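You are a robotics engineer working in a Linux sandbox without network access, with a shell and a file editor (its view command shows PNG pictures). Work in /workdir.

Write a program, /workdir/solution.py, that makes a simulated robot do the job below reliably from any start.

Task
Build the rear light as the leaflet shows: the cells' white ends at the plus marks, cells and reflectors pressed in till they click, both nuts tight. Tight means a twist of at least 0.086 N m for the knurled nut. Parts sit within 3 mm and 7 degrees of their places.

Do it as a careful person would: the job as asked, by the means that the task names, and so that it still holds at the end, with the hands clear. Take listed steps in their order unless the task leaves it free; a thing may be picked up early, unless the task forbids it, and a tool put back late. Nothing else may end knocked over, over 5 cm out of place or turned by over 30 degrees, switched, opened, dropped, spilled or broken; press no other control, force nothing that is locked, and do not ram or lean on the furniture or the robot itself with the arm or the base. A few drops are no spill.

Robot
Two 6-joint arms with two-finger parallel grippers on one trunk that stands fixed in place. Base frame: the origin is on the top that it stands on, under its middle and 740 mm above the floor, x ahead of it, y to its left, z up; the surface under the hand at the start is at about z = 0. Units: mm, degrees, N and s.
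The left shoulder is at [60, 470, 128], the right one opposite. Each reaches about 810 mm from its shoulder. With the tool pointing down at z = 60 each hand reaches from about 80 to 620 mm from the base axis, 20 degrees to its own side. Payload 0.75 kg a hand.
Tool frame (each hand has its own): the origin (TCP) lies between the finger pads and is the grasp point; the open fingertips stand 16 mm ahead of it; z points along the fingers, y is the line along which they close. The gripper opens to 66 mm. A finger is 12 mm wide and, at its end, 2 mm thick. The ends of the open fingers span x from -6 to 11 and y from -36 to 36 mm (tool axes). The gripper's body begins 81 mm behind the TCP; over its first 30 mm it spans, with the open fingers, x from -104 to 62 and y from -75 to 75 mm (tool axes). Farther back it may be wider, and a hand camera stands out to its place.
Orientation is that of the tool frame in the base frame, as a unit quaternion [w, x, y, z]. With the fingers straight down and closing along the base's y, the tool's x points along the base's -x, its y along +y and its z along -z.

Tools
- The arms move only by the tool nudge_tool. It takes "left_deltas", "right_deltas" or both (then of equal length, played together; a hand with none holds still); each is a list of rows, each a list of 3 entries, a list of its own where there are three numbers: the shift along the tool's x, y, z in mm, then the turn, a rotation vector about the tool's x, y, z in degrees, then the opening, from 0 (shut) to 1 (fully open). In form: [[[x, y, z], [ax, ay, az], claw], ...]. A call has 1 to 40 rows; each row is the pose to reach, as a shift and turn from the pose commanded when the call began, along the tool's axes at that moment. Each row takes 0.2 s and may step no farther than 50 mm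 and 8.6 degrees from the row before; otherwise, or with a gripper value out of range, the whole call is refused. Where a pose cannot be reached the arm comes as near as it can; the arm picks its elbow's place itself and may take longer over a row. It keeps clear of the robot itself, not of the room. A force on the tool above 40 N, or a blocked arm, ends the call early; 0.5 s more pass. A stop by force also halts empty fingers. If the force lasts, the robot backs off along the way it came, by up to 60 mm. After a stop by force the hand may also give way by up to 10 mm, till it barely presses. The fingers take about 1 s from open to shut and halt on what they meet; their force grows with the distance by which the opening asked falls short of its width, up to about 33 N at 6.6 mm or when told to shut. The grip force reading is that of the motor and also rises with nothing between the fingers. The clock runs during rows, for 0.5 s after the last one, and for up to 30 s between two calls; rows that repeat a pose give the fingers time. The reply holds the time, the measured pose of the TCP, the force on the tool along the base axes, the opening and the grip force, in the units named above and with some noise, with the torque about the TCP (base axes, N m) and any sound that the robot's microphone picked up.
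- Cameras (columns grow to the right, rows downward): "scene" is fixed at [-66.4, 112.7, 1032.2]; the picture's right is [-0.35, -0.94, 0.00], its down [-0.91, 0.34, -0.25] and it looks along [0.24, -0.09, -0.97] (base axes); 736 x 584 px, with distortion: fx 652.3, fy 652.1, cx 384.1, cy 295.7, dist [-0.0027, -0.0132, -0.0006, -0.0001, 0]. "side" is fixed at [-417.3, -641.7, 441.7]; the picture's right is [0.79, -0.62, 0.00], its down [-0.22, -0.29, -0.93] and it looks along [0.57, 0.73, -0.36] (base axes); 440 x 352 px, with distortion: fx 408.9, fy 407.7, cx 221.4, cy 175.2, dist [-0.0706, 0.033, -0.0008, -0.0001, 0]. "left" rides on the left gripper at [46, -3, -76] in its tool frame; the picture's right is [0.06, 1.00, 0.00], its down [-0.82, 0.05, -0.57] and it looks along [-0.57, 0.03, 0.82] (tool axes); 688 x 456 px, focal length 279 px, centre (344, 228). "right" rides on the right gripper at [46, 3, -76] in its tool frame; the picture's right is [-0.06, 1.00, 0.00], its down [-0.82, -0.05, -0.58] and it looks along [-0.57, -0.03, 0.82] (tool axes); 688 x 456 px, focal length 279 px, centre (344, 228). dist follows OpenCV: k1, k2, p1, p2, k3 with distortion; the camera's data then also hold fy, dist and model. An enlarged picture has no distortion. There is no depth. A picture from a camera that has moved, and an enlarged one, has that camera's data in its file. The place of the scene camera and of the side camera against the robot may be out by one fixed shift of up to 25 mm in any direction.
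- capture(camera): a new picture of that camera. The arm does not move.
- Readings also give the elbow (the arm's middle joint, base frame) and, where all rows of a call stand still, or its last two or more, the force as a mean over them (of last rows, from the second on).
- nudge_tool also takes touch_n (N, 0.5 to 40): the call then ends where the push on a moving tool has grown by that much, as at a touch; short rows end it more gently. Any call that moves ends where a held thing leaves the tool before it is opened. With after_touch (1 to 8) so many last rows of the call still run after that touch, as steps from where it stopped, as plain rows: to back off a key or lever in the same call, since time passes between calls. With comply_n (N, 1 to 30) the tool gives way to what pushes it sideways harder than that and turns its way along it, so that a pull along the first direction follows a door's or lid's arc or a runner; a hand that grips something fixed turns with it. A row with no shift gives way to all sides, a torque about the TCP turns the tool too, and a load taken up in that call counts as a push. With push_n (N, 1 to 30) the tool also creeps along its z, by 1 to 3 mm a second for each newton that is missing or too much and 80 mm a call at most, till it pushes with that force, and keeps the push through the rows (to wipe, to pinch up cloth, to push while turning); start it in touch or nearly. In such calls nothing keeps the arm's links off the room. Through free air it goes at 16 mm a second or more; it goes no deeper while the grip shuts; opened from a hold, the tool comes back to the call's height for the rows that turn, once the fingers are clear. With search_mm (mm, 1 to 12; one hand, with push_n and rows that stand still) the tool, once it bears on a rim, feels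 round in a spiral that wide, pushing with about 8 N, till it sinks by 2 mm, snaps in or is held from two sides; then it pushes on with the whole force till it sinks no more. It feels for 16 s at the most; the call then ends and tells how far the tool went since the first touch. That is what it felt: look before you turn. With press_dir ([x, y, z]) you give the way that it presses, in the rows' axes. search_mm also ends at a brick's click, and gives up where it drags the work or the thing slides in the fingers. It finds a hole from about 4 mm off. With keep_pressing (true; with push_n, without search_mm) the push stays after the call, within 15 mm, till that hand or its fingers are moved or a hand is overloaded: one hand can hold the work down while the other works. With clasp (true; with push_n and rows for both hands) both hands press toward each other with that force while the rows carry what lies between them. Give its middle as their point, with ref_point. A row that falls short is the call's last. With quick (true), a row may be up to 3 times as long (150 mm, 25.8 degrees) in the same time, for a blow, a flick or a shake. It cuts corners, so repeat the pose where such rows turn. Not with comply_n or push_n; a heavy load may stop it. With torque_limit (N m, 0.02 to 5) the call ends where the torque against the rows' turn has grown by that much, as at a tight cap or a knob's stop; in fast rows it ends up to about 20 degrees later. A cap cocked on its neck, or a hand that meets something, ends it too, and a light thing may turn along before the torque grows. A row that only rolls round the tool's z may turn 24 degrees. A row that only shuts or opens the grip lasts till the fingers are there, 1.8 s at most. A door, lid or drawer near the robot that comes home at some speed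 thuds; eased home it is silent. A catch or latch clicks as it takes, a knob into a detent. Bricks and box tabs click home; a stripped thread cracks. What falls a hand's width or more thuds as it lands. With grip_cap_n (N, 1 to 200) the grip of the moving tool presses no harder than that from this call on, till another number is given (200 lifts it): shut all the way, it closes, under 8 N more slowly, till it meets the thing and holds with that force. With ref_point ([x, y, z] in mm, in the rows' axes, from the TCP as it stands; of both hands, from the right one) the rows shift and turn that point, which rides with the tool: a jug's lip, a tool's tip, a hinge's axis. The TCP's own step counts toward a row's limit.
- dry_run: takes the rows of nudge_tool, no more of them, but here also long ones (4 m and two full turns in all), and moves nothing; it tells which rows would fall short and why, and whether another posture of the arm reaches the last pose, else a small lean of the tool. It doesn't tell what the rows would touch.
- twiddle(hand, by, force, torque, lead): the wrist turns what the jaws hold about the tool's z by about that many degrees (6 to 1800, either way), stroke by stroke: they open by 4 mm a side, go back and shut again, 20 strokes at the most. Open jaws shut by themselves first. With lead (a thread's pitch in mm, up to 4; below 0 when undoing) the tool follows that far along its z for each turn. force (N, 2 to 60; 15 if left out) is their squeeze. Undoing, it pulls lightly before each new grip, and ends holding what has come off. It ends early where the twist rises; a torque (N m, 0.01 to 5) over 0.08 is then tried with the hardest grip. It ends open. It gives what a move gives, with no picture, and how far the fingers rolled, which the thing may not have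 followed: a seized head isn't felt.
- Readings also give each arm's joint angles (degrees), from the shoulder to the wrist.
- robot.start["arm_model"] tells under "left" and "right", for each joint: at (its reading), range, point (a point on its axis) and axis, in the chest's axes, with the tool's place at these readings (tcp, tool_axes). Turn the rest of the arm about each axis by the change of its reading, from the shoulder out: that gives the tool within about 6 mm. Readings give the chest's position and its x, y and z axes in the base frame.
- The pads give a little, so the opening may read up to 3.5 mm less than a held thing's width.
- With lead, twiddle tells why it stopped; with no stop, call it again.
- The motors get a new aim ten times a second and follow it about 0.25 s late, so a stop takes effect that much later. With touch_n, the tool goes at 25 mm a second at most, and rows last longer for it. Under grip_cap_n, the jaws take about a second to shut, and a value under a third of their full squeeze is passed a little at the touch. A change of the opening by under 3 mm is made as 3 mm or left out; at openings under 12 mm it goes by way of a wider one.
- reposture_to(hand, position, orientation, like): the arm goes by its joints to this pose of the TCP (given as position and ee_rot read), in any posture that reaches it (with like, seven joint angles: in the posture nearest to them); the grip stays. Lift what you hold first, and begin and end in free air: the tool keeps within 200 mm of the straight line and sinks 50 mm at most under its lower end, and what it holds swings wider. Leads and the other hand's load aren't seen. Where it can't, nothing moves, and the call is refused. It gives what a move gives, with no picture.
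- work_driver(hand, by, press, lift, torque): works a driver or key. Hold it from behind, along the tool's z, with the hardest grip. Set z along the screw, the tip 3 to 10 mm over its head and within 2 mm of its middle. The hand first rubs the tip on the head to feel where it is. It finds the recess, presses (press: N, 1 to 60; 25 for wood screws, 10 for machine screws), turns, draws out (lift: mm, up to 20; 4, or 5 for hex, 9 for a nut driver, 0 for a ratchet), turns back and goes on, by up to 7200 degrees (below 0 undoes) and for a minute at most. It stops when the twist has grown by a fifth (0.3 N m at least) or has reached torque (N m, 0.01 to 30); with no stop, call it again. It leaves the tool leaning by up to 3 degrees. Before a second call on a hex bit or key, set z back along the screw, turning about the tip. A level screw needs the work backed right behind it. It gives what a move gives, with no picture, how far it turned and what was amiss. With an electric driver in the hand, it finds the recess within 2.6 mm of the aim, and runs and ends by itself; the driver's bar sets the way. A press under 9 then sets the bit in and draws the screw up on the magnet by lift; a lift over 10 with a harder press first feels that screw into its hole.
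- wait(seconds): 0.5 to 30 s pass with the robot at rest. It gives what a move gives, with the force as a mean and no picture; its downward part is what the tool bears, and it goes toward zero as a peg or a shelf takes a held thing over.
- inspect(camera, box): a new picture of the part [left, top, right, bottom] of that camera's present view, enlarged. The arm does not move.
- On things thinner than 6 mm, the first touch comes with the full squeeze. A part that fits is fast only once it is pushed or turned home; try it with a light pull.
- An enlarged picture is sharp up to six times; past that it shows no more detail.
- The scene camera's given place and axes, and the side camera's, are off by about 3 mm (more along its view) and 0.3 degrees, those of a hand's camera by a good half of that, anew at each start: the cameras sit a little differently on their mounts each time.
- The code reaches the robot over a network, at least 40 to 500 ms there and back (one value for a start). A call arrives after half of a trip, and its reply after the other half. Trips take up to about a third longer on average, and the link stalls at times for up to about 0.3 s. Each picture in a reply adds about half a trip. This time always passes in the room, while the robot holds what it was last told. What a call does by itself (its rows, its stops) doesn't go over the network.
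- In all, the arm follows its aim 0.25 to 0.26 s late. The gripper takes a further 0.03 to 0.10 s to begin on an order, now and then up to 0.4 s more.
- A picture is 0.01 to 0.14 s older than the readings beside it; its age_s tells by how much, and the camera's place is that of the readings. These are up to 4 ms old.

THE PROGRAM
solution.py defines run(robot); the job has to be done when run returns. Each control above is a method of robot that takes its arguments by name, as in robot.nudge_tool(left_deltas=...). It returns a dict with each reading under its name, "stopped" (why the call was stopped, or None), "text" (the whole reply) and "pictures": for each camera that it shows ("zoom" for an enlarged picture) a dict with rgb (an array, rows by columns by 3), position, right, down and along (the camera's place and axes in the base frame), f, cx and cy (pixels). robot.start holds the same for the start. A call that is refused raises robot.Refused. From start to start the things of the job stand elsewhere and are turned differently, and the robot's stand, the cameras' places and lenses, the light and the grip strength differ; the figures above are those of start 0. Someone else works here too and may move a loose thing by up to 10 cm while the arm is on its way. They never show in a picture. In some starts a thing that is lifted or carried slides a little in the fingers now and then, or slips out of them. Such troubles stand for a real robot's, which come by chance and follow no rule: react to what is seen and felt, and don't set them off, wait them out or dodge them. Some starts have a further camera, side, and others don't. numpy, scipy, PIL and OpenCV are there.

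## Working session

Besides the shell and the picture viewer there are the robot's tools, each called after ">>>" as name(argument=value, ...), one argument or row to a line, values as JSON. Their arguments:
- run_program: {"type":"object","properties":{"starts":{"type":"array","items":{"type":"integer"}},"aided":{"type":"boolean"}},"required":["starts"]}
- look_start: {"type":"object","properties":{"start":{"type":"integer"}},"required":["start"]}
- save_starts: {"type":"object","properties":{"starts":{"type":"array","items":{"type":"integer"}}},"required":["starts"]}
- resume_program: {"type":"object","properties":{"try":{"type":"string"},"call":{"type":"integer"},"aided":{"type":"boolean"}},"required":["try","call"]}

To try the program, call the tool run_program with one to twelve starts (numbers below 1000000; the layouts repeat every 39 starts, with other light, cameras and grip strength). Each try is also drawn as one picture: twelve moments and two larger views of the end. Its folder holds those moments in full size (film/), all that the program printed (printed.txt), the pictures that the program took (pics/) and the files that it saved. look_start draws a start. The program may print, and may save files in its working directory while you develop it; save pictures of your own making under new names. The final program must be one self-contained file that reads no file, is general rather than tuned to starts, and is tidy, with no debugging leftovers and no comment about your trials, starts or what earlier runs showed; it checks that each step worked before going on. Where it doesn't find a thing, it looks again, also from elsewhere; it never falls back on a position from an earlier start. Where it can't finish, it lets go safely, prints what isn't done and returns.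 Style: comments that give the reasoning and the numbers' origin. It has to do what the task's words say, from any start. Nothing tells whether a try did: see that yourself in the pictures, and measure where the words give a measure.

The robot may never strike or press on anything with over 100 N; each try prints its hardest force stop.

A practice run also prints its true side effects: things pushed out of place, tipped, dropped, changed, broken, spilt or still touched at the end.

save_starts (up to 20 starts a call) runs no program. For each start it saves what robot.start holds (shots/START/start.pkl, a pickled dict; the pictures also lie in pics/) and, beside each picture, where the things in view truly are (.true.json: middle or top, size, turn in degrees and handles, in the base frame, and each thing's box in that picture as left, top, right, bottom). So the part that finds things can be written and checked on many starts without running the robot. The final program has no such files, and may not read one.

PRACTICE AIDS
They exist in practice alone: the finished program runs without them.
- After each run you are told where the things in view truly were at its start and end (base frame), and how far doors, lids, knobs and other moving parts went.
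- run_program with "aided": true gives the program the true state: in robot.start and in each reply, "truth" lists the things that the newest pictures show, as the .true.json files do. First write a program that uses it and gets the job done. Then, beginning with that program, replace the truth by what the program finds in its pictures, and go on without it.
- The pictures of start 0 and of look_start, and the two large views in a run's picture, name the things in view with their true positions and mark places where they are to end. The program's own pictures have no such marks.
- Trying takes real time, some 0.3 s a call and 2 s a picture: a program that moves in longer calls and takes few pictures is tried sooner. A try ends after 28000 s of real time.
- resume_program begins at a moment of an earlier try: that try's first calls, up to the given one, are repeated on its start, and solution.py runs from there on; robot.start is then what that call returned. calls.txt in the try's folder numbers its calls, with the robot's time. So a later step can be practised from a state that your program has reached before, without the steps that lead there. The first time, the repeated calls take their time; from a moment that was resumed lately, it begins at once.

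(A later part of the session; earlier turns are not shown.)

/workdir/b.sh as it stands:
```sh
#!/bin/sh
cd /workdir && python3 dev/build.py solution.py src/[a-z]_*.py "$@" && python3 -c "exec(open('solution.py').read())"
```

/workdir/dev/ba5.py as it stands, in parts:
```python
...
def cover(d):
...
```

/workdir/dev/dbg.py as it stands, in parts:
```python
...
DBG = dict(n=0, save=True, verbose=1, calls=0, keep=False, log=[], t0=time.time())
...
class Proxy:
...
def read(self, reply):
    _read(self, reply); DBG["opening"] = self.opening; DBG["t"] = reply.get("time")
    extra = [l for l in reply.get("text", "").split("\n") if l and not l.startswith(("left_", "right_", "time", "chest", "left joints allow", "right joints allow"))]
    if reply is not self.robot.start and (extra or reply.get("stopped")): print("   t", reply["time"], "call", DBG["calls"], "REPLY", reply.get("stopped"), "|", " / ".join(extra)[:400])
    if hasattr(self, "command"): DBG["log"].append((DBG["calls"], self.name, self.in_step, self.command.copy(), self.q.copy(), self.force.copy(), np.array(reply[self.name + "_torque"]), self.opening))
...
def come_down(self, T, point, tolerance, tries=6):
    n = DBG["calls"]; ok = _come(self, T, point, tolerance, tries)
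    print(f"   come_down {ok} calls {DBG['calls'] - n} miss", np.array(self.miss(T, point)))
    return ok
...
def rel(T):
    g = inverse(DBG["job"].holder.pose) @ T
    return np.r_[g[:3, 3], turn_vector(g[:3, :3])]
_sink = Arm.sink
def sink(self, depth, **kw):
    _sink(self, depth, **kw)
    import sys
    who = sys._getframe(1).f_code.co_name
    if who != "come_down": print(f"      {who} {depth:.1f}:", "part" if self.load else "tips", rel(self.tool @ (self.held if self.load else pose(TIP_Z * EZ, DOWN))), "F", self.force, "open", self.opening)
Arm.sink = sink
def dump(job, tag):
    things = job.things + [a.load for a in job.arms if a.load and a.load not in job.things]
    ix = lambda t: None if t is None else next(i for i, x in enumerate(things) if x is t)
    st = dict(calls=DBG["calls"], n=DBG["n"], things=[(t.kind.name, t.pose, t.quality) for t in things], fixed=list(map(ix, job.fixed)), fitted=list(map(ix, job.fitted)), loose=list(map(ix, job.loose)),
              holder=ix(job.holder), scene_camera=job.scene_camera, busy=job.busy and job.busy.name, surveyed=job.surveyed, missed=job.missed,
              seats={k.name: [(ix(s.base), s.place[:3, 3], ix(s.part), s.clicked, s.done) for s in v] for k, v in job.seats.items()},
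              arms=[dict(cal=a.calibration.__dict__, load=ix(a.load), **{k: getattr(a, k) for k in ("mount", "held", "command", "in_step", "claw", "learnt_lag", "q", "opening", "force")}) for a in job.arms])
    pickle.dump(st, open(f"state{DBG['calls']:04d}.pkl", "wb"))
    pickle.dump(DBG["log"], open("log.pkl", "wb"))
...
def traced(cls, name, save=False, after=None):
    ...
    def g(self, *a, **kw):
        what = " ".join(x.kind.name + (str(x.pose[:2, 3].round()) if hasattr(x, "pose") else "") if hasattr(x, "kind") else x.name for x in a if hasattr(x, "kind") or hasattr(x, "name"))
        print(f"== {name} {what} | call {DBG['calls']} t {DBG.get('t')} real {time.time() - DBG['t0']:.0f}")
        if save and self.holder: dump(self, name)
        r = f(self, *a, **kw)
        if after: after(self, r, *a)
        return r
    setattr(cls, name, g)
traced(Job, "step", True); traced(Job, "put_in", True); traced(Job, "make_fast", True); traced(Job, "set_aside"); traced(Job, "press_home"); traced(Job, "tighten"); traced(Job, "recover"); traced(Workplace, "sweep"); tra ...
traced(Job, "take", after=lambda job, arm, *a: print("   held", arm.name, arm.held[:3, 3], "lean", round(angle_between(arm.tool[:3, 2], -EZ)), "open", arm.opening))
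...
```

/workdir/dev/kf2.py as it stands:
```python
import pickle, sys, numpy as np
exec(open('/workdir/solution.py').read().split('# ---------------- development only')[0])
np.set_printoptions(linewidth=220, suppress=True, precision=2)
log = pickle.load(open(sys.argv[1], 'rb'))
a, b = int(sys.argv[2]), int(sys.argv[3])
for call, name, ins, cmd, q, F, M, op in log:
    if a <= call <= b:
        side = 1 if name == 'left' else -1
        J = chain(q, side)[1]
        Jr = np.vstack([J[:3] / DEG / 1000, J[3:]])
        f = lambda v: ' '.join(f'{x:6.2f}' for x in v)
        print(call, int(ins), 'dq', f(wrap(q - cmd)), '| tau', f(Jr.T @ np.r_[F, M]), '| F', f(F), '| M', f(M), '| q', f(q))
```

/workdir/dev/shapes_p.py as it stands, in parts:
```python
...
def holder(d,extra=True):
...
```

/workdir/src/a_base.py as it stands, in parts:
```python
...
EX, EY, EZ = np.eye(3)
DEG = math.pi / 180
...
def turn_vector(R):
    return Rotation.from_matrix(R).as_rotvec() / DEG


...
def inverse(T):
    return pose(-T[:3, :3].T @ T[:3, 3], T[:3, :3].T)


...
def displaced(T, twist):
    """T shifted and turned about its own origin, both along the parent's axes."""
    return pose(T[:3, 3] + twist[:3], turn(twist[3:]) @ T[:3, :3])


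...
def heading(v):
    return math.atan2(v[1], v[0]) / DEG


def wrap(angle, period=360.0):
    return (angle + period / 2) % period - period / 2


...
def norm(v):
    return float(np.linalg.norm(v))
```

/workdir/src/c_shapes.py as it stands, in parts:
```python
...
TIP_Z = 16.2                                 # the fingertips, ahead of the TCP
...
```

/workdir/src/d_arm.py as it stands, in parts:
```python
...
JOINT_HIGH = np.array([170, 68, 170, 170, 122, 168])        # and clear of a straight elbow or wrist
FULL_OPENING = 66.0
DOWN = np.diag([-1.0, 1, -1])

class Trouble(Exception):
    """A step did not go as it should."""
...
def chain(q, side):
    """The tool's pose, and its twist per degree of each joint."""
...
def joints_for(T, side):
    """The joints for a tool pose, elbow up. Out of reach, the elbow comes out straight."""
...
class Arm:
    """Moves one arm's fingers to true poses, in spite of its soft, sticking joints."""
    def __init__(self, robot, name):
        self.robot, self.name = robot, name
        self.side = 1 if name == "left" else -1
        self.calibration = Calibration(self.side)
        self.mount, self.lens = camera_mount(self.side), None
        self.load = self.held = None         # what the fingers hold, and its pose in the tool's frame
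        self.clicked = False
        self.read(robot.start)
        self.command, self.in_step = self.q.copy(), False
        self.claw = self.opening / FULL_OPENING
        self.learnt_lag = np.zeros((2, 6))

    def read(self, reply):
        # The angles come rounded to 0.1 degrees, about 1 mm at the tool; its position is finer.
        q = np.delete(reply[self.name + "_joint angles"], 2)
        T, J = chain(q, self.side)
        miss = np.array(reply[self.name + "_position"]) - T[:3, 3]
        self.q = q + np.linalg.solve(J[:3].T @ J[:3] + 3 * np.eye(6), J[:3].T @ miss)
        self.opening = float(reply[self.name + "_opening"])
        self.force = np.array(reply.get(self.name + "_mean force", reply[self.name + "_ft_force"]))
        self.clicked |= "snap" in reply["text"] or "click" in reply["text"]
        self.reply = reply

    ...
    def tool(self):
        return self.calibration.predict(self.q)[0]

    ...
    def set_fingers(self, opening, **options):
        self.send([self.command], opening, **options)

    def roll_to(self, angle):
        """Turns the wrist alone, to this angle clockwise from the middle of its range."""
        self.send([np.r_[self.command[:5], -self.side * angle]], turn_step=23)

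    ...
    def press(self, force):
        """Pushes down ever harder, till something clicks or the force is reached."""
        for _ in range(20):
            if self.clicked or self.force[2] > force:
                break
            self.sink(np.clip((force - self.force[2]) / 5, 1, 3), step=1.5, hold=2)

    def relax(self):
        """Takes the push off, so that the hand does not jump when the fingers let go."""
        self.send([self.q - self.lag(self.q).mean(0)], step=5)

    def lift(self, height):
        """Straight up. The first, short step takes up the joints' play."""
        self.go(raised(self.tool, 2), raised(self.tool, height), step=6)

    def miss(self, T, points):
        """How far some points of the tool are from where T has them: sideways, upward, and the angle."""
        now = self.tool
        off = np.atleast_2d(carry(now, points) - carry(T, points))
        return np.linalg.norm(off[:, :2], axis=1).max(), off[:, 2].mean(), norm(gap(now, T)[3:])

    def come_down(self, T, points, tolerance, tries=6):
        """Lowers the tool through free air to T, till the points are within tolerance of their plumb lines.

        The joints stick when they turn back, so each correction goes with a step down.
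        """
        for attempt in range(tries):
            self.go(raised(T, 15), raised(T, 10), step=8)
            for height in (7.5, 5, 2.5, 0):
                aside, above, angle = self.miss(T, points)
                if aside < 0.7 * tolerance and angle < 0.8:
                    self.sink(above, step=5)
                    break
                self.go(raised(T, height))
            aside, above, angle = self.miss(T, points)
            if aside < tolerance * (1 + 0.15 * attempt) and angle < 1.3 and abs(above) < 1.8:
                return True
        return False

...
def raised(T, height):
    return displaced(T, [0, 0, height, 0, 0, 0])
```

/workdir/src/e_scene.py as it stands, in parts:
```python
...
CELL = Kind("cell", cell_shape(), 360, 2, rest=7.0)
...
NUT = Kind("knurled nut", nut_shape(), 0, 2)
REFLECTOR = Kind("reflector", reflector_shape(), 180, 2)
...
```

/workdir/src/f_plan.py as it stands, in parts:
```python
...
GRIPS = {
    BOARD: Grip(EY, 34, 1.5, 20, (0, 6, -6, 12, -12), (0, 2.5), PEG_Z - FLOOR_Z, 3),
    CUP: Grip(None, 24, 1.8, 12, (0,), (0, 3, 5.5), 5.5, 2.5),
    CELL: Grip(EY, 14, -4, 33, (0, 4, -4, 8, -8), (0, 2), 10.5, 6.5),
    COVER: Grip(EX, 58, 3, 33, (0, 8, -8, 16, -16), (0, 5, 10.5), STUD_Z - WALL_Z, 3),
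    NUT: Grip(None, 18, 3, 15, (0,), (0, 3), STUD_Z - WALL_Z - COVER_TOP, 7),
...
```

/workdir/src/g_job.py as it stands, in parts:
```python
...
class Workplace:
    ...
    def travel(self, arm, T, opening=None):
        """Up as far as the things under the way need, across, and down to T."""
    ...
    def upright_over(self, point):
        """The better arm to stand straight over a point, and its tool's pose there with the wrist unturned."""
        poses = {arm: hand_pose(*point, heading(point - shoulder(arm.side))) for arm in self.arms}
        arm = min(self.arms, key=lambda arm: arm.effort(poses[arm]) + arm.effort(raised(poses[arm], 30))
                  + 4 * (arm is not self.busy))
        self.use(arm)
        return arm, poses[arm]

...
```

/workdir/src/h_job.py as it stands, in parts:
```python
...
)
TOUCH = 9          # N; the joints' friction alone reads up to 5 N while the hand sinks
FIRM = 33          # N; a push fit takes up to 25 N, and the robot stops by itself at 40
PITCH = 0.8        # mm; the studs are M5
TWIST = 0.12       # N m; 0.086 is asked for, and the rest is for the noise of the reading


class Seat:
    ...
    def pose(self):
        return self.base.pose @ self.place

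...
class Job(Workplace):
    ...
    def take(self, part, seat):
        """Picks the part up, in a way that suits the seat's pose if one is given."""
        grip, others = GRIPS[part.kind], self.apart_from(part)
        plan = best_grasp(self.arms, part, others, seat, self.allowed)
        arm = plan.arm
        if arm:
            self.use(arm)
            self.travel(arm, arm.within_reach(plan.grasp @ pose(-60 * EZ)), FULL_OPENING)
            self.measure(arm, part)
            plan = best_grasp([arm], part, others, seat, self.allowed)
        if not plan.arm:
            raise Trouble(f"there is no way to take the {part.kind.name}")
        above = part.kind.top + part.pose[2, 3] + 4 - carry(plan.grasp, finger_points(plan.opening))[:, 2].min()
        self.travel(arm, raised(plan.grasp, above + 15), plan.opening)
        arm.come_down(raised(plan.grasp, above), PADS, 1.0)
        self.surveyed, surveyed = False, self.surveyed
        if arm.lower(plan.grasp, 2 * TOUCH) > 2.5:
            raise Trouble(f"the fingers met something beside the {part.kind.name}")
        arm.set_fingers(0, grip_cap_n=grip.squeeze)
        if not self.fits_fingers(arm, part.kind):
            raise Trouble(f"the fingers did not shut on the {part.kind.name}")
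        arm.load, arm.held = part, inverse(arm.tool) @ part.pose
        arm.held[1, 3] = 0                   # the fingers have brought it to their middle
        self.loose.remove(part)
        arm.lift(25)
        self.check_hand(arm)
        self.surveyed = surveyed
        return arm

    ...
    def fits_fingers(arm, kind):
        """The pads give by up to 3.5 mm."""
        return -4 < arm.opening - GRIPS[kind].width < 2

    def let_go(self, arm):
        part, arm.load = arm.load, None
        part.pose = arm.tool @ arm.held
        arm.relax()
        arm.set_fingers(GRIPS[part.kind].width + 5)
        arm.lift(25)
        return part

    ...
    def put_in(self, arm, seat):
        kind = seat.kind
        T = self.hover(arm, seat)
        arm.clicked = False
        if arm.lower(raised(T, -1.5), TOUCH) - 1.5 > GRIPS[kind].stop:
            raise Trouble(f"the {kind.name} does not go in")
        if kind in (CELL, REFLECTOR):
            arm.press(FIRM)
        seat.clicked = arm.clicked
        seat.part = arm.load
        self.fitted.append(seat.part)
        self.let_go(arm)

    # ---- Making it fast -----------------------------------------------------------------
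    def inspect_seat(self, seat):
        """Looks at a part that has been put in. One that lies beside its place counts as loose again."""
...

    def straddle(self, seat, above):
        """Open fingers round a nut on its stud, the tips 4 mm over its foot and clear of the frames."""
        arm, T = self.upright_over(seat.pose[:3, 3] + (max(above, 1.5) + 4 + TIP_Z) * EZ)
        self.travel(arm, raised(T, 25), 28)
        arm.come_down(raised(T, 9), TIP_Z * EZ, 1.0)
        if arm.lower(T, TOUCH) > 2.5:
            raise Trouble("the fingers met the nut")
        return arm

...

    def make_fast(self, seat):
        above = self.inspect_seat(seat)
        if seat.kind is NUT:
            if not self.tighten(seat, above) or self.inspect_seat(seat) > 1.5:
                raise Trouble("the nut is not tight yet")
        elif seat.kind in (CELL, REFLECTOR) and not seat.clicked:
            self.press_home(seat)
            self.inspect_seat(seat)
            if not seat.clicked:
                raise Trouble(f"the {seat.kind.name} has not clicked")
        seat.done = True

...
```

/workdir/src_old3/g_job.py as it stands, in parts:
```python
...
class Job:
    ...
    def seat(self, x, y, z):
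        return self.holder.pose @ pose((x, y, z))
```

```bash
cd /workdir && python3 dev/kf2.py runs/023_start1/log.pkl 441 500 | cut -c1-175
```

```text
441 1 dq   0.07   0.51  -0.20  -0.01   0.09   0.10 | tau  -0.09  -1.84  -1.87  -0.01  -0.33   0.01 | F   1.10   2.70   4.50 | M  -0.24   0.17  -0.02 | q  72.30  20.31  86.51  
444 1 dq   0.14   1.82   0.05  -0.01   0.07   0.16 | tau   0.47  -0.15  -4.13   0.00  -2.78  -0.02 | F   4.00  14.70   0.10 | M  -0.27   0.00   0.00 | q  72.21  19.61  87.31  
445 1 dq  -0.18   0.41   1.17   0.15  -0.55  -0.14 | tau  -0.12   1.41   3.21   0.07   1.53  -0.01 | F  -2.60  -8.40  -3.20 | M   0.24  -0.04   0.02 | q  72.20  19.58  87.29  
446 1 dq  -0.22   0.31   0.12   0.24   0.03  -0.18 | tau  -0.20  -1.96  -1.74  -0.09  -0.18  -0.01 | F   1.10   1.80   4.80 | M  -0.22   0.14   0.00 | q  72.24  19.92  87.39  
447 1 dq  -0.09   0.46   0.60   0.21   0.41  -0.07 | tau  -0.92   0.99   4.31  -0.23   2.63  -0.00 | F  -2.50 -13.60  -1.60 | M   0.13   0.00   0.01 | q  72.37  20.31  87.16  
448 1 dq   0.04   0.47  -0.19   0.28   0.37  -0.24 | tau   0.14  -2.04  -1.75   0.11  -0.14   0.06 | F   0.20   2.00   5.00 | M  -0.25   0.15  -0.07 | q  72.11  20.32  87.31  
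449 1 dq   0.05   0.40   0.09  -0.03   0.05  -0.01 | tau  -0.56  -1.70  -1.50  -0.13  -0.13   0.07 | F   1.60   1.40   4.20 | M  -0.21   0.18  -0.08 | q  72.44  20.40  88.17  
450 1 dq   0.16   0.29   0.12  -0.12   0.02   0.07 | tau   0.26  -1.79  -1.85  -0.03  -0.35  -0.02 | F   0.40   2.90   4.30 | M  -0.26   0.02   0.00 | q  72.54  20.39  88.36  
451 1 dq   0.13   0.39  -0.01  -0.10   0.12  -0.01 | tau   0.05  -2.04  -2.02  -0.03  -0.33   0.02 | F   0.80   2.90   4.90 | M  -0.28   0.09  -0.04 | q  72.53  20.87  88.86  
452 1 dq   0.14   0.32   0.00  -0.09   0.10  -0.06 | tau   0.43  -1.97  -1.88   0.13  -0.29   0.00 | F  -0.10   2.80   4.70 | M  -0.25   0.10  -0.02 | q  72.54  21.03  89.23  
453 1 dq   0.03   0.65   0.03   0.01   0.31   0.50 | tau  -0.52  -0.45   0.82  -0.13   0.93   0.02 | F  -0.20  -3.90   1.80 | M  -0.16   0.10  -0.03 | q  72.43  21.36  89.25  
454 1 dq   0.18   0.68   0.01  -0.01   0.09   0.00 | tau   0.06  -0.46   0.41   0.11   0.72   0.02 | F  -0.91  -1.97   1.91 | M  -0.27   0.15  -0.04 | q  72.58  21.39  89.24  
455 1 dq   0.18   0.64  -0.00  -0.01  -0.00  -0.01 | tau   0.48  -2.72  -2.66   0.18  -0.45   0.00 | F   0.20   4.00   6.40 | M  -0.32   0.18  -0.02 | q  72.58  21.38  89.27  
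456 1 dq   0.02   0.72  -0.05  -0.09  -0.03  -0.60 | tau  -0.14  -1.79  -1.44  -0.18  -0.36  -0.05 | F   0.70   0.70   3.50 | M   0.15  -0.08   0.06 | q  72.42  21.47  89.22  
457 1 dq   0.02   0.73  -0.04  -0.09   0.07  -0.30 | tau  -0.03  -0.87  -0.42   0.01  -0.13  -0.00 | F  -0.18  -0.83   1.37 | M   0.29  -0.04   0.02 | q  72.42  21.47  89.23  
458 1 dq   0.04   0.72   0.17  -0.18  -0.02   0.60 | tau   0.00  -0.66  -0.59   0.11  -0.10   0.06 | F   0.10   0.70   1.50 | M  -0.02   0.10  -0.06 | q  72.45  21.47  89.45  
459 1 dq   0.21   0.74   0.18  -0.09  -0.12   0.20 | tau   0.02  -0.53  -0.33   0.01   0.14   0.03 | F  -0.05   0.26   1.59 | M  -0.19   0.05  -0.04 | q  72.61  21.49  89.45  
460 1 dq   0.21   0.71   0.13  -0.09  -0.04   0.19 | tau   0.18  -1.66  -2.12   0.07  -0.57   0.03 | F   0.90   4.20   3.90 | M  -0.28   0.13  -0.05 | q  72.61  21.49  89.45  
461 1 dq  -0.07   0.76   0.04   0.02  -0.11  -0.60 | tau  -0.06  -2.43  -3.43  -0.20  -1.47  -0.02 | F   2.40   6.30   4.40 | M   0.09  -0.08   0.03 | q  72.34  21.54  89.37  
462 1 dq  -0.05   0.75   0.06   0.03   0.11  -0.30 | tau  -0.27  -0.69  -0.88  -0.08  -0.12   0.00 | F   1.18   1.71   1.93 | M  -0.25   0.14  -0.02 | q  72.35  21.53  89.39  
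463 1 dq   0.02   0.78   0.11   0.01  -0.03   0.30 | tau   0.29  -1.21  -2.36  -0.02  -0.97  -0.02 | F   1.40   6.00   2.60 | M  -0.27   0.03   0.00 | q  72.42  21.56  89.44  
464 1 dq   0.14   0.82   0.15  -0.02  -0.13   0.20 | tau   0.06  -1.25  -1.37  -0.02  -0.69  -0.01 | F   0.48   1.57   1.82 | M   0.34  -0.09   0.03 | q  72.55  21.60  89.47  
465 1 dq   0.14   0.79   0.10  -0.01  -0.05   0.19 | tau  -0.29  -0.04   1.52  -0.03   0.87   0.04 | F  -1.40  -5.90   0.00 | M   0.33  -0.08  -0.02 | q  72.55  21.60  89.47  
466 1 dq   0.01   0.87  -0.05  -0.09  -0.08  -0.40 | tau  -0.06  -1.49  -2.64   0.02  -1.42   0.04 | F   2.00   5.50   2.10 | M   0.27   0.03  -0.02 | q  72.41  21.69  89.32  
467 1 dq   0.02   0.87   0.17  -0.08  -0.16   0.10 | tau   0.01  -1.08  -2.57   0.00  -1.29   0.03 | F   2.19   6.67   1.85 | M  -0.09   0.09  -0.04 | q  72.42  21.69  89.54  
468 1 dq  -0.02   0.90   0.14  -0.10   0.21   0.30 | tau   0.08   0.12   1.30   0.10   0.70  -0.00 | F  -1.70  -4.50  -0.30 | M   0.26  -0.04   0.02 | q  72.39  21.71  89.51  
469 1 dq   0.28   0.90   0.08  -0.10   0.24   0.10 | tau   0.06   0.04   0.99   0.05   0.46   0.01 | F  -1.39  -3.73  -0.39 | M   0.32  -0.11   0.01 | q  72.68  21.71  89.46  
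470 1 dq   0.24   0.88   0.01  -0.01   0.34   0.09 | tau   0.19   0.38   2.55   0.11   1.45  -0.00 | F  -3.20  -8.20  -0.50 | M   0.27  -0.13   0.02 | q  72.65  21.73  89.43  
471 1 dq  -0.06   0.89  -0.06  -0.01   0.06  -0.40 | tau  -0.02  -0.80   0.06  -0.10   0.22  -0.06 | F  -0.60  -2.30   1.50 | M   0.22  -0.12   0.07 | q  72.35  21.73  89.37  
472 1 dq  -0.05   0.89  -0.04  -0.01   0.07  -0.30 | tau  -0.13  -0.88  -1.02  -0.02  -0.17   0.01 | F   0.90   1.85   2.25 | M  -0.21   0.14  -0.02 | q  72.35  21.74  89.38  
473 1 dq  -0.01   0.88   0.02  -0.09   0.15   0.30 | tau   0.12  -1.07  -1.41   0.11  -0.46   0.07 | F   0.50   2.80   2.30 | M  -0.09   0.09  -0.08 | q  72.39  21.73  89.44  
474 1 dq   0.22   0.93   0.02  -0.08   0.12   0.00 | tau   0.08  -0.48  -0.56   0.09  -0.04   0.05 | F   0.09   1.22   1.38 | M  -0.18   0.10  -0.06 | q  72.63  21.78  89.44  
475 1 dq   0.22   0.90  -0.03  -0.08   0.21  -0.01 | tau   0.03  -0.48  -1.16   0.02  -0.45   0.02 | F   1.00   3.30   1.20 | M  -0.22   0.10  -0.03 | q  72.63  21.78  89.44  
476 1 dq   0.01   0.88  -0.05  -0.08  -0.10  -0.40 | tau   0.21  -0.86  -1.62  -0.02  -0.95  -0.07 | F   0.90   3.50   1.00 | M   0.21  -0.07   0.08 | q  72.42  21.77  89.42  
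477 1 dq   0.02   0.88  -0.01  -0.08   0.22  -0.10 | tau  -0.04  -0.13   0.06   0.00  -0.11   0.01 | F  -0.19  -0.88  -0.25 | M   0.28  -0.07   0.01 | q  72.42  21.77  89.46  
478 1 dq  -0.00   2.14   0.40  -0.09   0.21  -0.20 | tau  -0.08   2.50   1.27   0.02  -0.42   0.01 | F   0.50   0.80  -6.20 | M   0.25  -0.08   0.01 | q  72.41  20.36  87.26  
479 1 dq   0.07   1.79  -0.03  -0.01   0.06   0.26 | tau   0.07  -0.42  -3.91   0.08  -2.49   0.06 | F   4.20  13.10   0.70 | M  -0.21   0.19  -0.07 | q  72.32  19.88  87.35  
480 1 dq   0.04   1.77   0.97  -0.02  -0.34   0.26 | tau  -0.35   2.59   1.17   0.00  -0.56   0.04 | F   1.20   1.20  -6.50 | M   0.31  -0.01  -0.02 | q  72.29  19.86  87.33  
481 1 dq   0.10   0.40  -0.06  -0.04   0.21  -0.11 | tau   0.16  -1.87  -1.88   0.03  -0.31  -0.02 | F   0.60   2.80   4.60 | M  -0.26   0.12   0.00 | q  72.35  20.21  87.27  
482 1 dq   0.09   0.55  -0.36   0.00   0.25  -0.24 | tau   0.07  -1.77  -1.52   0.07  -0.13  -0.00 | F   0.40   1.70   4.30 | M  -0.20   0.17  -0.01 | q  72.35  21.00  88.12  
483 1 dq   0.02   0.36  -0.02  -0.03   0.07  -0.18 | tau   0.61  -1.89  -1.75   0.28  -0.23   0.02 | F  -0.60   2.60   4.60 | M  -0.22   0.15  -0.03 | q  72.26  20.16  87.46  
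484 1 dq   0.00   0.58  -0.43   0.00   0.23  -0.21 | tau   0.09  -1.82  -1.56   0.07  -0.10  -0.00 | F   0.40   1.80   4.50 | M  -0.25   0.18  -0.01 | q  72.26  21.00  88.13  
485 1 dq   0.01   0.49  -0.29  -0.03   0.45  -0.08 | tau  -0.23  -2.13  -1.69  -0.13  -0.07  -0.01 | F   1.00   1.30   5.20 | M  -0.24   0.12   0.00 | q  72.27  20.34  87.15  
486 1 dq   0.00   0.44  -0.27   0.01   0.44  -0.21 | tau  -0.39  -2.17  -1.81  -0.18  -0.12  -0.03 | F   1.50   1.60   5.30 | M  -0.27   0.15   0.01 | q  72.27  20.91  88.27  
487 1 dq   0.01   0.36   0.00   0.04   0.26  -0.18 | tau  -0.02  -1.72  -1.63   0.04  -0.20   0.04 | F   0.70   2.20   4.20 | M  -0.24   0.16  -0.05 | q  72.30  21.23  89.15  
488 1 dq   0.05   0.50  -0.17   0.07   0.35  -0.12 | tau  -0.19  -1.68  -0.97  -0.05   0.24  -0.01 | F   0.40  -0.10   4.30 | M  -0.23   0.15   0.00 | q  72.33  21.54  89.22  
489 1 dq   0.05   0.50  -0.15   0.07   0.36  -0.12 | tau  -0.17  -1.49  -0.78   0.02   0.30   0.02 | F   0.21  -0.32   3.93 | M  -0.22   0.19  -0.03 | q  72.34  21.54  89.23  
490 1 dq   0.12   1.28  -1.25  -0.04   0.87 161.78 | tau  -0.13   0.05   0.60   0.00   0.20   0.02 | F  -0.53  -2.43  -0.50 | M   0.29  -0.06   0.00 | q  72.41  22.32  88.13  
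491 0 dq   0.01   1.00   0.50   0.00   0.01   0.00 | tau  -0.24   0.57   1.50  -0.00   0.66   0.03 | F  -1.02  -4.45  -1.31 | M   0.25  -0.05  -0.02 | q  72.42  22.31  88.14  
492 0 dq   0.07   2.11   1.08  -0.11  -0.36   0.00 | tau  -0.04   2.98   1.45   0.08  -0.51  -0.00 | F   0.60   1.30  -7.20 | M   0.25  -0.03   0.02 | q  72.48  20.71  85.74  
493 0 dq   0.02   0.99   0.48   0.01  -0.10   0.00 | tau  -0.32  -0.41   0.06  -0.02   0.08   0.05 | F   0.10  -1.60   0.50 | M   0.23   0.01  -0.04 | q  72.49  20.69  85.72  
494 0 dq   0.02   0.99   0.48   0.01  -0.10   0.00 | tau  -0.29   0.18   0.33  -0.08  -0.00  -0.05 | F   0.38  -1.26  -0.81 | M   0.23   0.00   0.06 | q  72.50  20.69  85.73  
495 0 dq   0.05   1.84   1.18   0.02  -0.45   0.10 | tau  -0.48   2.77   1.49   0.03  -0.42   0.07 | F   1.20   0.60  -6.70 | M   0.30   0.04  -0.05 | q  72.53  18.98  82.16  
496 0 dq   0.04   1.85   0.65   0.01   0.02   0.10 | tau  -0.05   2.64   1.73   0.11  -0.18   0.03 | F   0.00  -0.30  -6.40 | M   0.27  -0.03  -0.01 | q  72.51  18.98  81.62  
497 1 dq   0.11   0.17   0.12   0.01   0.03   0.10 | tau   0.08  -1.76  -1.36   0.02  -0.03  -0.01 | F   0.20   1.10   4.30 | M  -0.19   0.11   0.00 | q  72.59  20.18  86.45  
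500 1 dq   0.13   1.77   0.28  -0.13  -0.06   0.28 | tau   0.19   0.34  -3.46   0.04  -2.67   0.04 | F   4.00  13.10  -1.40 | M  -0.04   0.04  -0.04 | q  72.37  19.87  87.05  
```

```bash
cd /workdir && cp -r src src_old4 && python3 - <<'E'
import re
p='src/d_arm.py'; s=open(p).read()
s=s.replace('''FULL_OPENING = 66.0
''','''STIFFNESS = np.array([0.75, 4.6, 4.0, 0.18, 0.65, 0.18])    # N m a degree: torque reading against deflection
FULL_OPENING = 66.0
''')
s=s.replace("self.claw = self.opening / FULL_OPENING\n","self.claw = min(self.opening / FULL_OPENING, 1.0)\n")
s=s.replace('''        self.clicked |= "snap" in reply["text"] or "click" in reply["text"]
''','''        for sound in re.findall(r"\\b(snap|click|pop)\\b", reply["text"]):
            self.clicked = sound != "pop"    # a pop is a push fit that comes apart again
''')
a=s.index("    def sink(self, depth"); b=s.index("    def relax(self)")
s=s[:a]+'''    def sunk(self, command, depth):
        """The command moved straight down, with everything else about it left as it is."""
        T = chain(command, self.side)[0]
        J = chain(self.q + self.calibration.values[:6], self.side)[1]
        way = chain(self.q, self.side)[1] @ np.linalg.solve(J, [0, 0, -depth, 0, 0, 0])
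        return command + wrap(joints_for(displaced(T, np.r_[way[:3], 0, 0, 0]), self.side) - command)

    def wound(self, force):
        """How far the joints' commands must lead for the fingertips to exert this force.

        A command that merely lies deeper would also shove sideways and tip the hand.
        """
        T, J = chain(self.q + self.calibration.values[:6], self.side)
        return J.T @ np.r_[np.divide(force, DEG), np.cross(TIP_Z * T[:3, 2], force)] / 1000 / STIFFNESS

    def lower(self, T, most, way=-EZ):
        """Sinks to T. Where it is held up, it pushes that way ever harder, till something clicks or
        the push has grown to most. Gives the height that is left."""
        command, start = self.command, self.tool[2, 3]
        push, moving, self.clicked = 0, True, False
        for _ in range(30):
            height = self.tool[2, 3]
            if height - T[2, 3] < 0.6 or self.clicked or (push >= most and not moving):
                break
            if norm(self.force) > 34:        # the robot itself stops at 40 N
                break
            depth = np.clip(height - T[2, 3], 1, 6) * moving
            push += 3 * (not moving)
            self.send([self.sunk(command, start - height + depth) + self.wound(push * way)], step=4, hold=1)
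            moving = height - self.tool[2, 3] > max(0.5 * depth, 0.8)
        return self.tool[2, 3] - T[2, 3]

    @property
    def twist(self):
        """N m about the tool's axis, from the roll joint's lag; 0.25 degrees of that are its own friction."""
        return (abs(self.command[5] - self.q[5]) - 0.25) * STIFFNESS[5]

'''+s[b:]
s=s.replace("self.sink(above, step=5)","self.send([self.sunk(self.command, above)], step=5)")
s=s.replace('''    def roll_to(self, angle):''','''    def roll_to(self, angle, **options):''').replace("-self.side * angle]], turn_step=23)","-self.side * angle]], turn_step=23, **options)")
open(p,'w').write(s)

p='src/h_job.py'; s=open(p).read()
s=s.replace('''TOUCH = 9          # N; the joints' friction alone reads up to 5 N while the hand sinks
FIRM = 33          # N; a push fit takes up to 25 N, and the robot stops by itself at 40
''','''TOUCH = 6          # N; more than the joints' friction takes up
FIRM = 36          # N; a push fit takes up to 25 N, and the joints' friction up to 8
''')
s=s.replace("TWIST = 0.12       # N m; 0.086 is asked for, and the rest is for the noise of the reading","TWIST = 0.14       # N m; 0.086 is asked for, and the rest is for the errors of the reading")
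s=s.replace("arm.lower(plan.grasp, 2 * TOUCH)","arm.lower(plan.grasp, TOUCH)")
s=s.replace('''        arm.clicked = False
        if arm.lower(raised(T, -1.5), TOUCH) - 1.5 > GRIPS[kind].stop:
            raise Trouble(f"the {kind.name} does not go in")
        if kind in (CELL, REFLECTOR):
            arm.press(FIRM)
        seat.clicked = arm.clicked
        seat.part = arm.load
        self.fitted.append(seat.part)
        self.let_go(arm)
''','''        if arm.lower(raised(T, -1.5), TOUCH) - 1.5 > GRIPS[kind].stop:
            raise Trouble(f"the {kind.name} does not go in")
        seat.part = arm.load
        self.fitted.append(seat.part)
        self.let_go(arm)
        seat.clicked = arm.clicked
''')
s=s.replace('''        arm.clicked = False
        arm.lower(raised(T, -6), TOUCH)
        arm.press(FIRM)
        seat.clicked = arm.clicked
        arm.relax()
        arm.lift(25)
''','''        arm.lower(raised(T, -8), FIRM)
        arm.relax()
        arm.lift(25)
        seat.clicked = arm.clicked
''')
a=s.index("    def straddle("); b=s.index("    def make_fast(")
s=s[:a]+'''    def straddle(self, seat):
        """Open fingers round a nut on its stud, the wrist wound back and the tips 3 mm over the frames."""
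        arm, T = self.upright_over(seat.pose[:3, 3] + (5 + TIP_Z) * EZ)
        T = T @ pose(yaw=-STROKE / 2) @ pose(-1.2 * EX)       # toward the middle of the pads
        self.travel(arm, raised(T, 28), 28)
        arm.come_down(raised(T, 12), TIP_Z * EZ, 0.9)
        if arm.lower(T, TOUCH) > 2.5:
            raise Trouble("the fingers met the nut")
        return arm, T

    def grip_nut(self, arm, squeeze):
        arm.set_fingers(0, grip_cap_n=squeeze)
        if not self.fits_fingers(arm, NUT):
            raise Trouble("the fingers did not shut on the nut")

    def run_down(self, seat, above):
        """Turns the nut with a light grip, which slips when the nut meets the cover."""
        arm, T = self.straddle(seat)
        for stroke in range(11):
            self.grip_nut(arm, 12)
            if stroke < 2:                   # a light push makes the thread catch
                arm.send([arm.sunk(arm.command, 0.5)])
            parts = 1 if above - (stroke + 1) * PITCH * STROKE / 360 > 1.5 else 4
            for angle in np.linspace(-STROKE / 2, STROKE / 2, parts + 1)[1:]:
                arm.roll_to(angle, hold=2)
                print(f"      stroke {stroke} angle {angle} twist {arm.twist:.3f} open {arm.opening} miss", np.array(arm.miss(T @ pose(1.2 * EX) @ pose(yaw=angle + STROKE / 2) @ pose(-1.2 * EX), TIP_Z * EZ)), "Mz", arm.reply[arm.name + "_torque"][2])
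                if seated := arm.twist > 0.045 or not self.fits_fingers(arm, NUT):
                    break
            arm.set_fingers(28)
            if seated:
                break
            arm.roll_to(-STROKE / 2)
        arm.lift(20)

    def tighten(self, seat):
        """With the full grip, in small steps: past the cover the twist grows by 0.015 N m a degree."""
        arm, _ = self.straddle(seat)
        self.grip_nut(arm, 200)
        angle = -STROKE / 2
        while angle < STROKE / 2 and self.fits_fingers(arm, NUT):
            angle += 8 if arm.twist < 0.04 else 3
            arm.roll_to(angle, hold=2)
            print(f"      angle {angle} twist {arm.twist:.3f} open {arm.opening} Mz", arm.reply[arm.name + "_torque"][2])
            if arm.twist > TWIST:
                break
        tight = arm.twist > TWIST
        arm.relax()
        arm.set_fingers(28)
        arm.lift(25)
        return tight

'''+s[b:]
s=s.replace('''            if not self.tighten(seat, above) or self.inspect_seat(seat) > 1.5:''','''            self.run_down(seat, above)
            if not self.tighten(seat) or self.inspect_seat(seat) > 1.5:''')
s=s.replace('''PITCH = 0.8        # mm; the studs are M5
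''','''PITCH = 0.8        # mm; the studs are M5
STROKE = 300       # degrees; most of the wrist's range
''')
open(p,'w').write(s)

p='dev/dbg.py'; s=open(p).read()
a=s.index("_sink = Arm.sink"); b=s.index("def dump(")
s=s[:a]+'''_send = Arm.send
def send(self, *a, **kw):
    import sys
    f = sys._getframe(1)
    _send(self, *a, **kw)
    if f.f_code.co_name == "lower" and DBG["verbose"]:
        T = inverse(DBG["job"].holder.pose) @ self.tool @ (self.held if self.load else pose(TIP_Z * EZ, DOWN))
        print(f"      lower d {f.f_locals['depth']:.1f} push {f.f_locals['push']}:", "part" if self.load else "tips", T[:3, 3], "tilt", T[:2, 2] / DEG, "yaw %.1f" % heading(T[:3, 0]), "F", self.force, "open", self.opening)
Arm.send = send
'''+s[b:]
s=s.replace('''    return np.r_[g[:3, 3], turn_vector(g[:3, :3])]''','''    return np.r_[g[:3, 3], g[:2, 2] / DEG, heading(g[:3, 0])]''')
s=s.replace('traced(Job, "tighten");','traced(Job, "tighten"); traced(Job, "run_down");')
open(p,'w').write(s)
E
cat > dev/res.py <<'E'
DBG["resume"] = "/workdir/runs/023_start1/state0440.pkl"
E
./b.sh dev/dbg.py dev/res.py && ls runs/023_start1/state*; sed -n '438,442p' runs/023_start1/calls.txt
```

```text
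runs/023_start1/state0016.pkl
runs/023_start1/state0049.pkl
runs/023_start1/state0082.pkl
runs/023_start1/state0087.pkl
runs/023_start1/state0100.pkl
runs/023_start1/state0141.pkl
runs/023_start1/state0146.pkl
runs/023_start1/state0164.pkl
runs/023_start1/state0190.pkl
runs/023_start1/state0198.pkl
runs/023_start1/state0217.pkl
runs/023_start1/state0254.pkl
runs/023_start1/state0259.pkl
runs/023_start1/state0274.pkl
runs/023_start1/state0303.pkl
runs/023_start1/state0325.pkl
runs/023_start1/state0363.pkl
runs/023_start1/state0389.pkl
runs/023_start1/state0394.pkl
runs/023_start1/state0417.pkl
runs/023_start1/state0440.pkl
runs/023_start1/state0495.pkl
runs/023_start1/state0512.pkl
runs/023_start1/state0531.pkl
runs/023_start1/state0550.pkl
runs/023_start1/state0569.pkl
runs/023_start1/state0589.pkl
runs/023_start1/state0640.pkl
runs/023_start1/state0662.pkl
runs/023_start1/state0681.pkl
runs/023_start1/state0701.pkl
runs/023_start1/state0731.pkl
runs/023_start1/state0801.pkl
runs/023_start1/state0822.pkl
runs/023_start1/state0838.pkl
runs/023_start1/state0890.pkl
438 557.9 s nudge_tool
439 558.9 s nudge_tool
440 560.7 s nudge_tool
441 562.0 s nudge_tool
442 562.1 s capture
```

>>> resume_program(
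  try="023_start1",
  call=440,
)

```text
start 1: the program crashed; ended at 940 s after 295 calls; force stops 0; side effects: rl nut1 is still touched; picture: runs/024_start1/film.png
truly, at the start (base frame, mm): diode board middle [103.0, 253.0, 7.0], turned 53.0 degrees; mirror cup middle [328.0, 351.0, 5.0], turned 179.0 degrees; light cover middle [293.0, -103.0, 11.0], turned -103.0 degrees; battery cell middle [369.0, 57.0, 7.0], turned -38.0 degrees; prism reflector middle [52.0, -264.0, 5.0], turned -22.0 degrees; knurled nut middle [69.0, -170.0, 6.0], turned 59.0 degrees; battery cell middle [101.0, 127.0, 7.0], turned 98.0 degrees; prism reflector middle [162.0, -319.0, 5.0], turned -176.0 degrees; knurled nut middle [126.0, -125.0, 6.0], turned -46.0 degrees; rear light leaflet middle [527.0, -7.0, 133.0], turned -90.0 degrees; lens wipe box middle [610.0, 375.0, 38.0], turned -94.0 degrees
truly, at the end (base frame, mm): diode board middle [211.0, 10.0, 37.0], turned -90.0 degrees; light cover middle [210.0, 11.0, 49.0], turned -90.0 degrees; battery cell middle [210.0, 48.0, 39.0], turned -90.0 degrees; prism reflector middle [52.0, -264.0, 5.0], turned -22.0 degrees; knurled nut middle [210.0, -50.0, 106.0], turned -151.0 degrees; battery cell middle [211.0, -28.0, 39.0], turned -90.0 degrees; prism reflector middle [162.0, -319.0, 5.0], turned -176.0 degrees; knurled nut middle [210.0, -51.0, 64.0], turned -15.0 degrees; rear light leaflet middle [527.0, -7.0, 133.0], turned -90.0 degrees; carrier clip box middle [610.0, 500.0, 55.0], turned -88.0 degrees
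ps so far: 1
   t 919.1 call 716 REPLY None | stops so far: 1
   t 919.9 call 717 REPLY None | stops so far: 1
   t 920.7 call 718 REPLY None | stops so far: 1
   t 922.9 call 719 REPLY None | stops so far: 1
   t 923.7 call 720 REPLY None | stops so far: 1
   t 924.6 call 721 REPLY None | stops so far: 1
   t 925.4 call 722 REPLY None | stops so far: 1
   t 926.2 call 723 REPLY None | stops so far: 1
   come_down True calls 10 miss [0.29 0.7  0.18]
   [102] check_hand nut share 0.73 n 43 strain 0.3 moved [-0.02 -0.14  0.18  0.76 -0.11 -0.08]
   t 928.7 call 725 REPLY None | stops so far: 1
   t 929.5 call 726 REPLY None | stops so far: 1
   t 930.3 call 727 REPLY None | stops so far: 1
   t 931.3 call 728 REPLY None | stops so far: 1
   come_down True calls 4 miss [0.1  0.25 0.09]
   [103] check_hand nut share 0.71 n 42 strain 0.2 moved [ 0.04  0.01 -0.04 -0.06  0.13  0.1 ]
   t 932.8 call 730 REPLY None | stops so far: 1
      lower d 6.0 push 0: part [  0.31 -60.46  68.26] tilt [-0.04 -0.41] yaw 149.9 F [ 0.6  3.8 16.1] open 16.6
   t 933.8 call 731 REPLY None | stops so far: 1
      lower d 0.0 push 3: part [  0.31 -60.55  68.25] tilt [-0.03 -0.4 ] yaw 149.9 F [-2.5 -4.8  6. ] open 16.6
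   t 934.8 call 732 REPLY None | stops so far: 1
      lower d 0.0 push 6: part [  0.27 -60.5   68.18] tilt [-0.2  -0.33] yaw 150.1 F [-0.7 -0.4 11.2] open 16.6
the knurled nut does not go in; trying again
== recover  | call 732 t 934.8 real 612
   t 936.1 call 733 REPLY None | stops so far: 1
   t 937.5 call 734 REPLY None | stops so far: 1
   t 939.5 call 735 REPLY None | stops so far: 1
END calls 735 real 617
Traceback (most recent call last):
  File "solution.py", line 1826, in run
    try: _run(Proxy(robot))
         ~~~~^^^^^^^^^^^^^^
  File "solution.py", line 1713, in run
    job.build()
    ~~~~~~~~~^^
  File "solution.py", line 1702, in build
    self.step(seats)
    ~~~~~~~~~^^^^^^^
  File "solution.py", line 1811, in g
    r = f(self, *a, **kw)
  File "solution.py", line 1688, in step
    self.put_in(arm, seat)
    ~~~~~~~~~~~^^^^^^^^^^^
  File "solution.py", line 1811, in g
    r = f(self, *a, **kw)
  File "solution.py", line 1565, in put_in
    raise Trouble(f"the {kind.name} does not go in")
<run_path>.Trouble: the knurled nut does not go in
```

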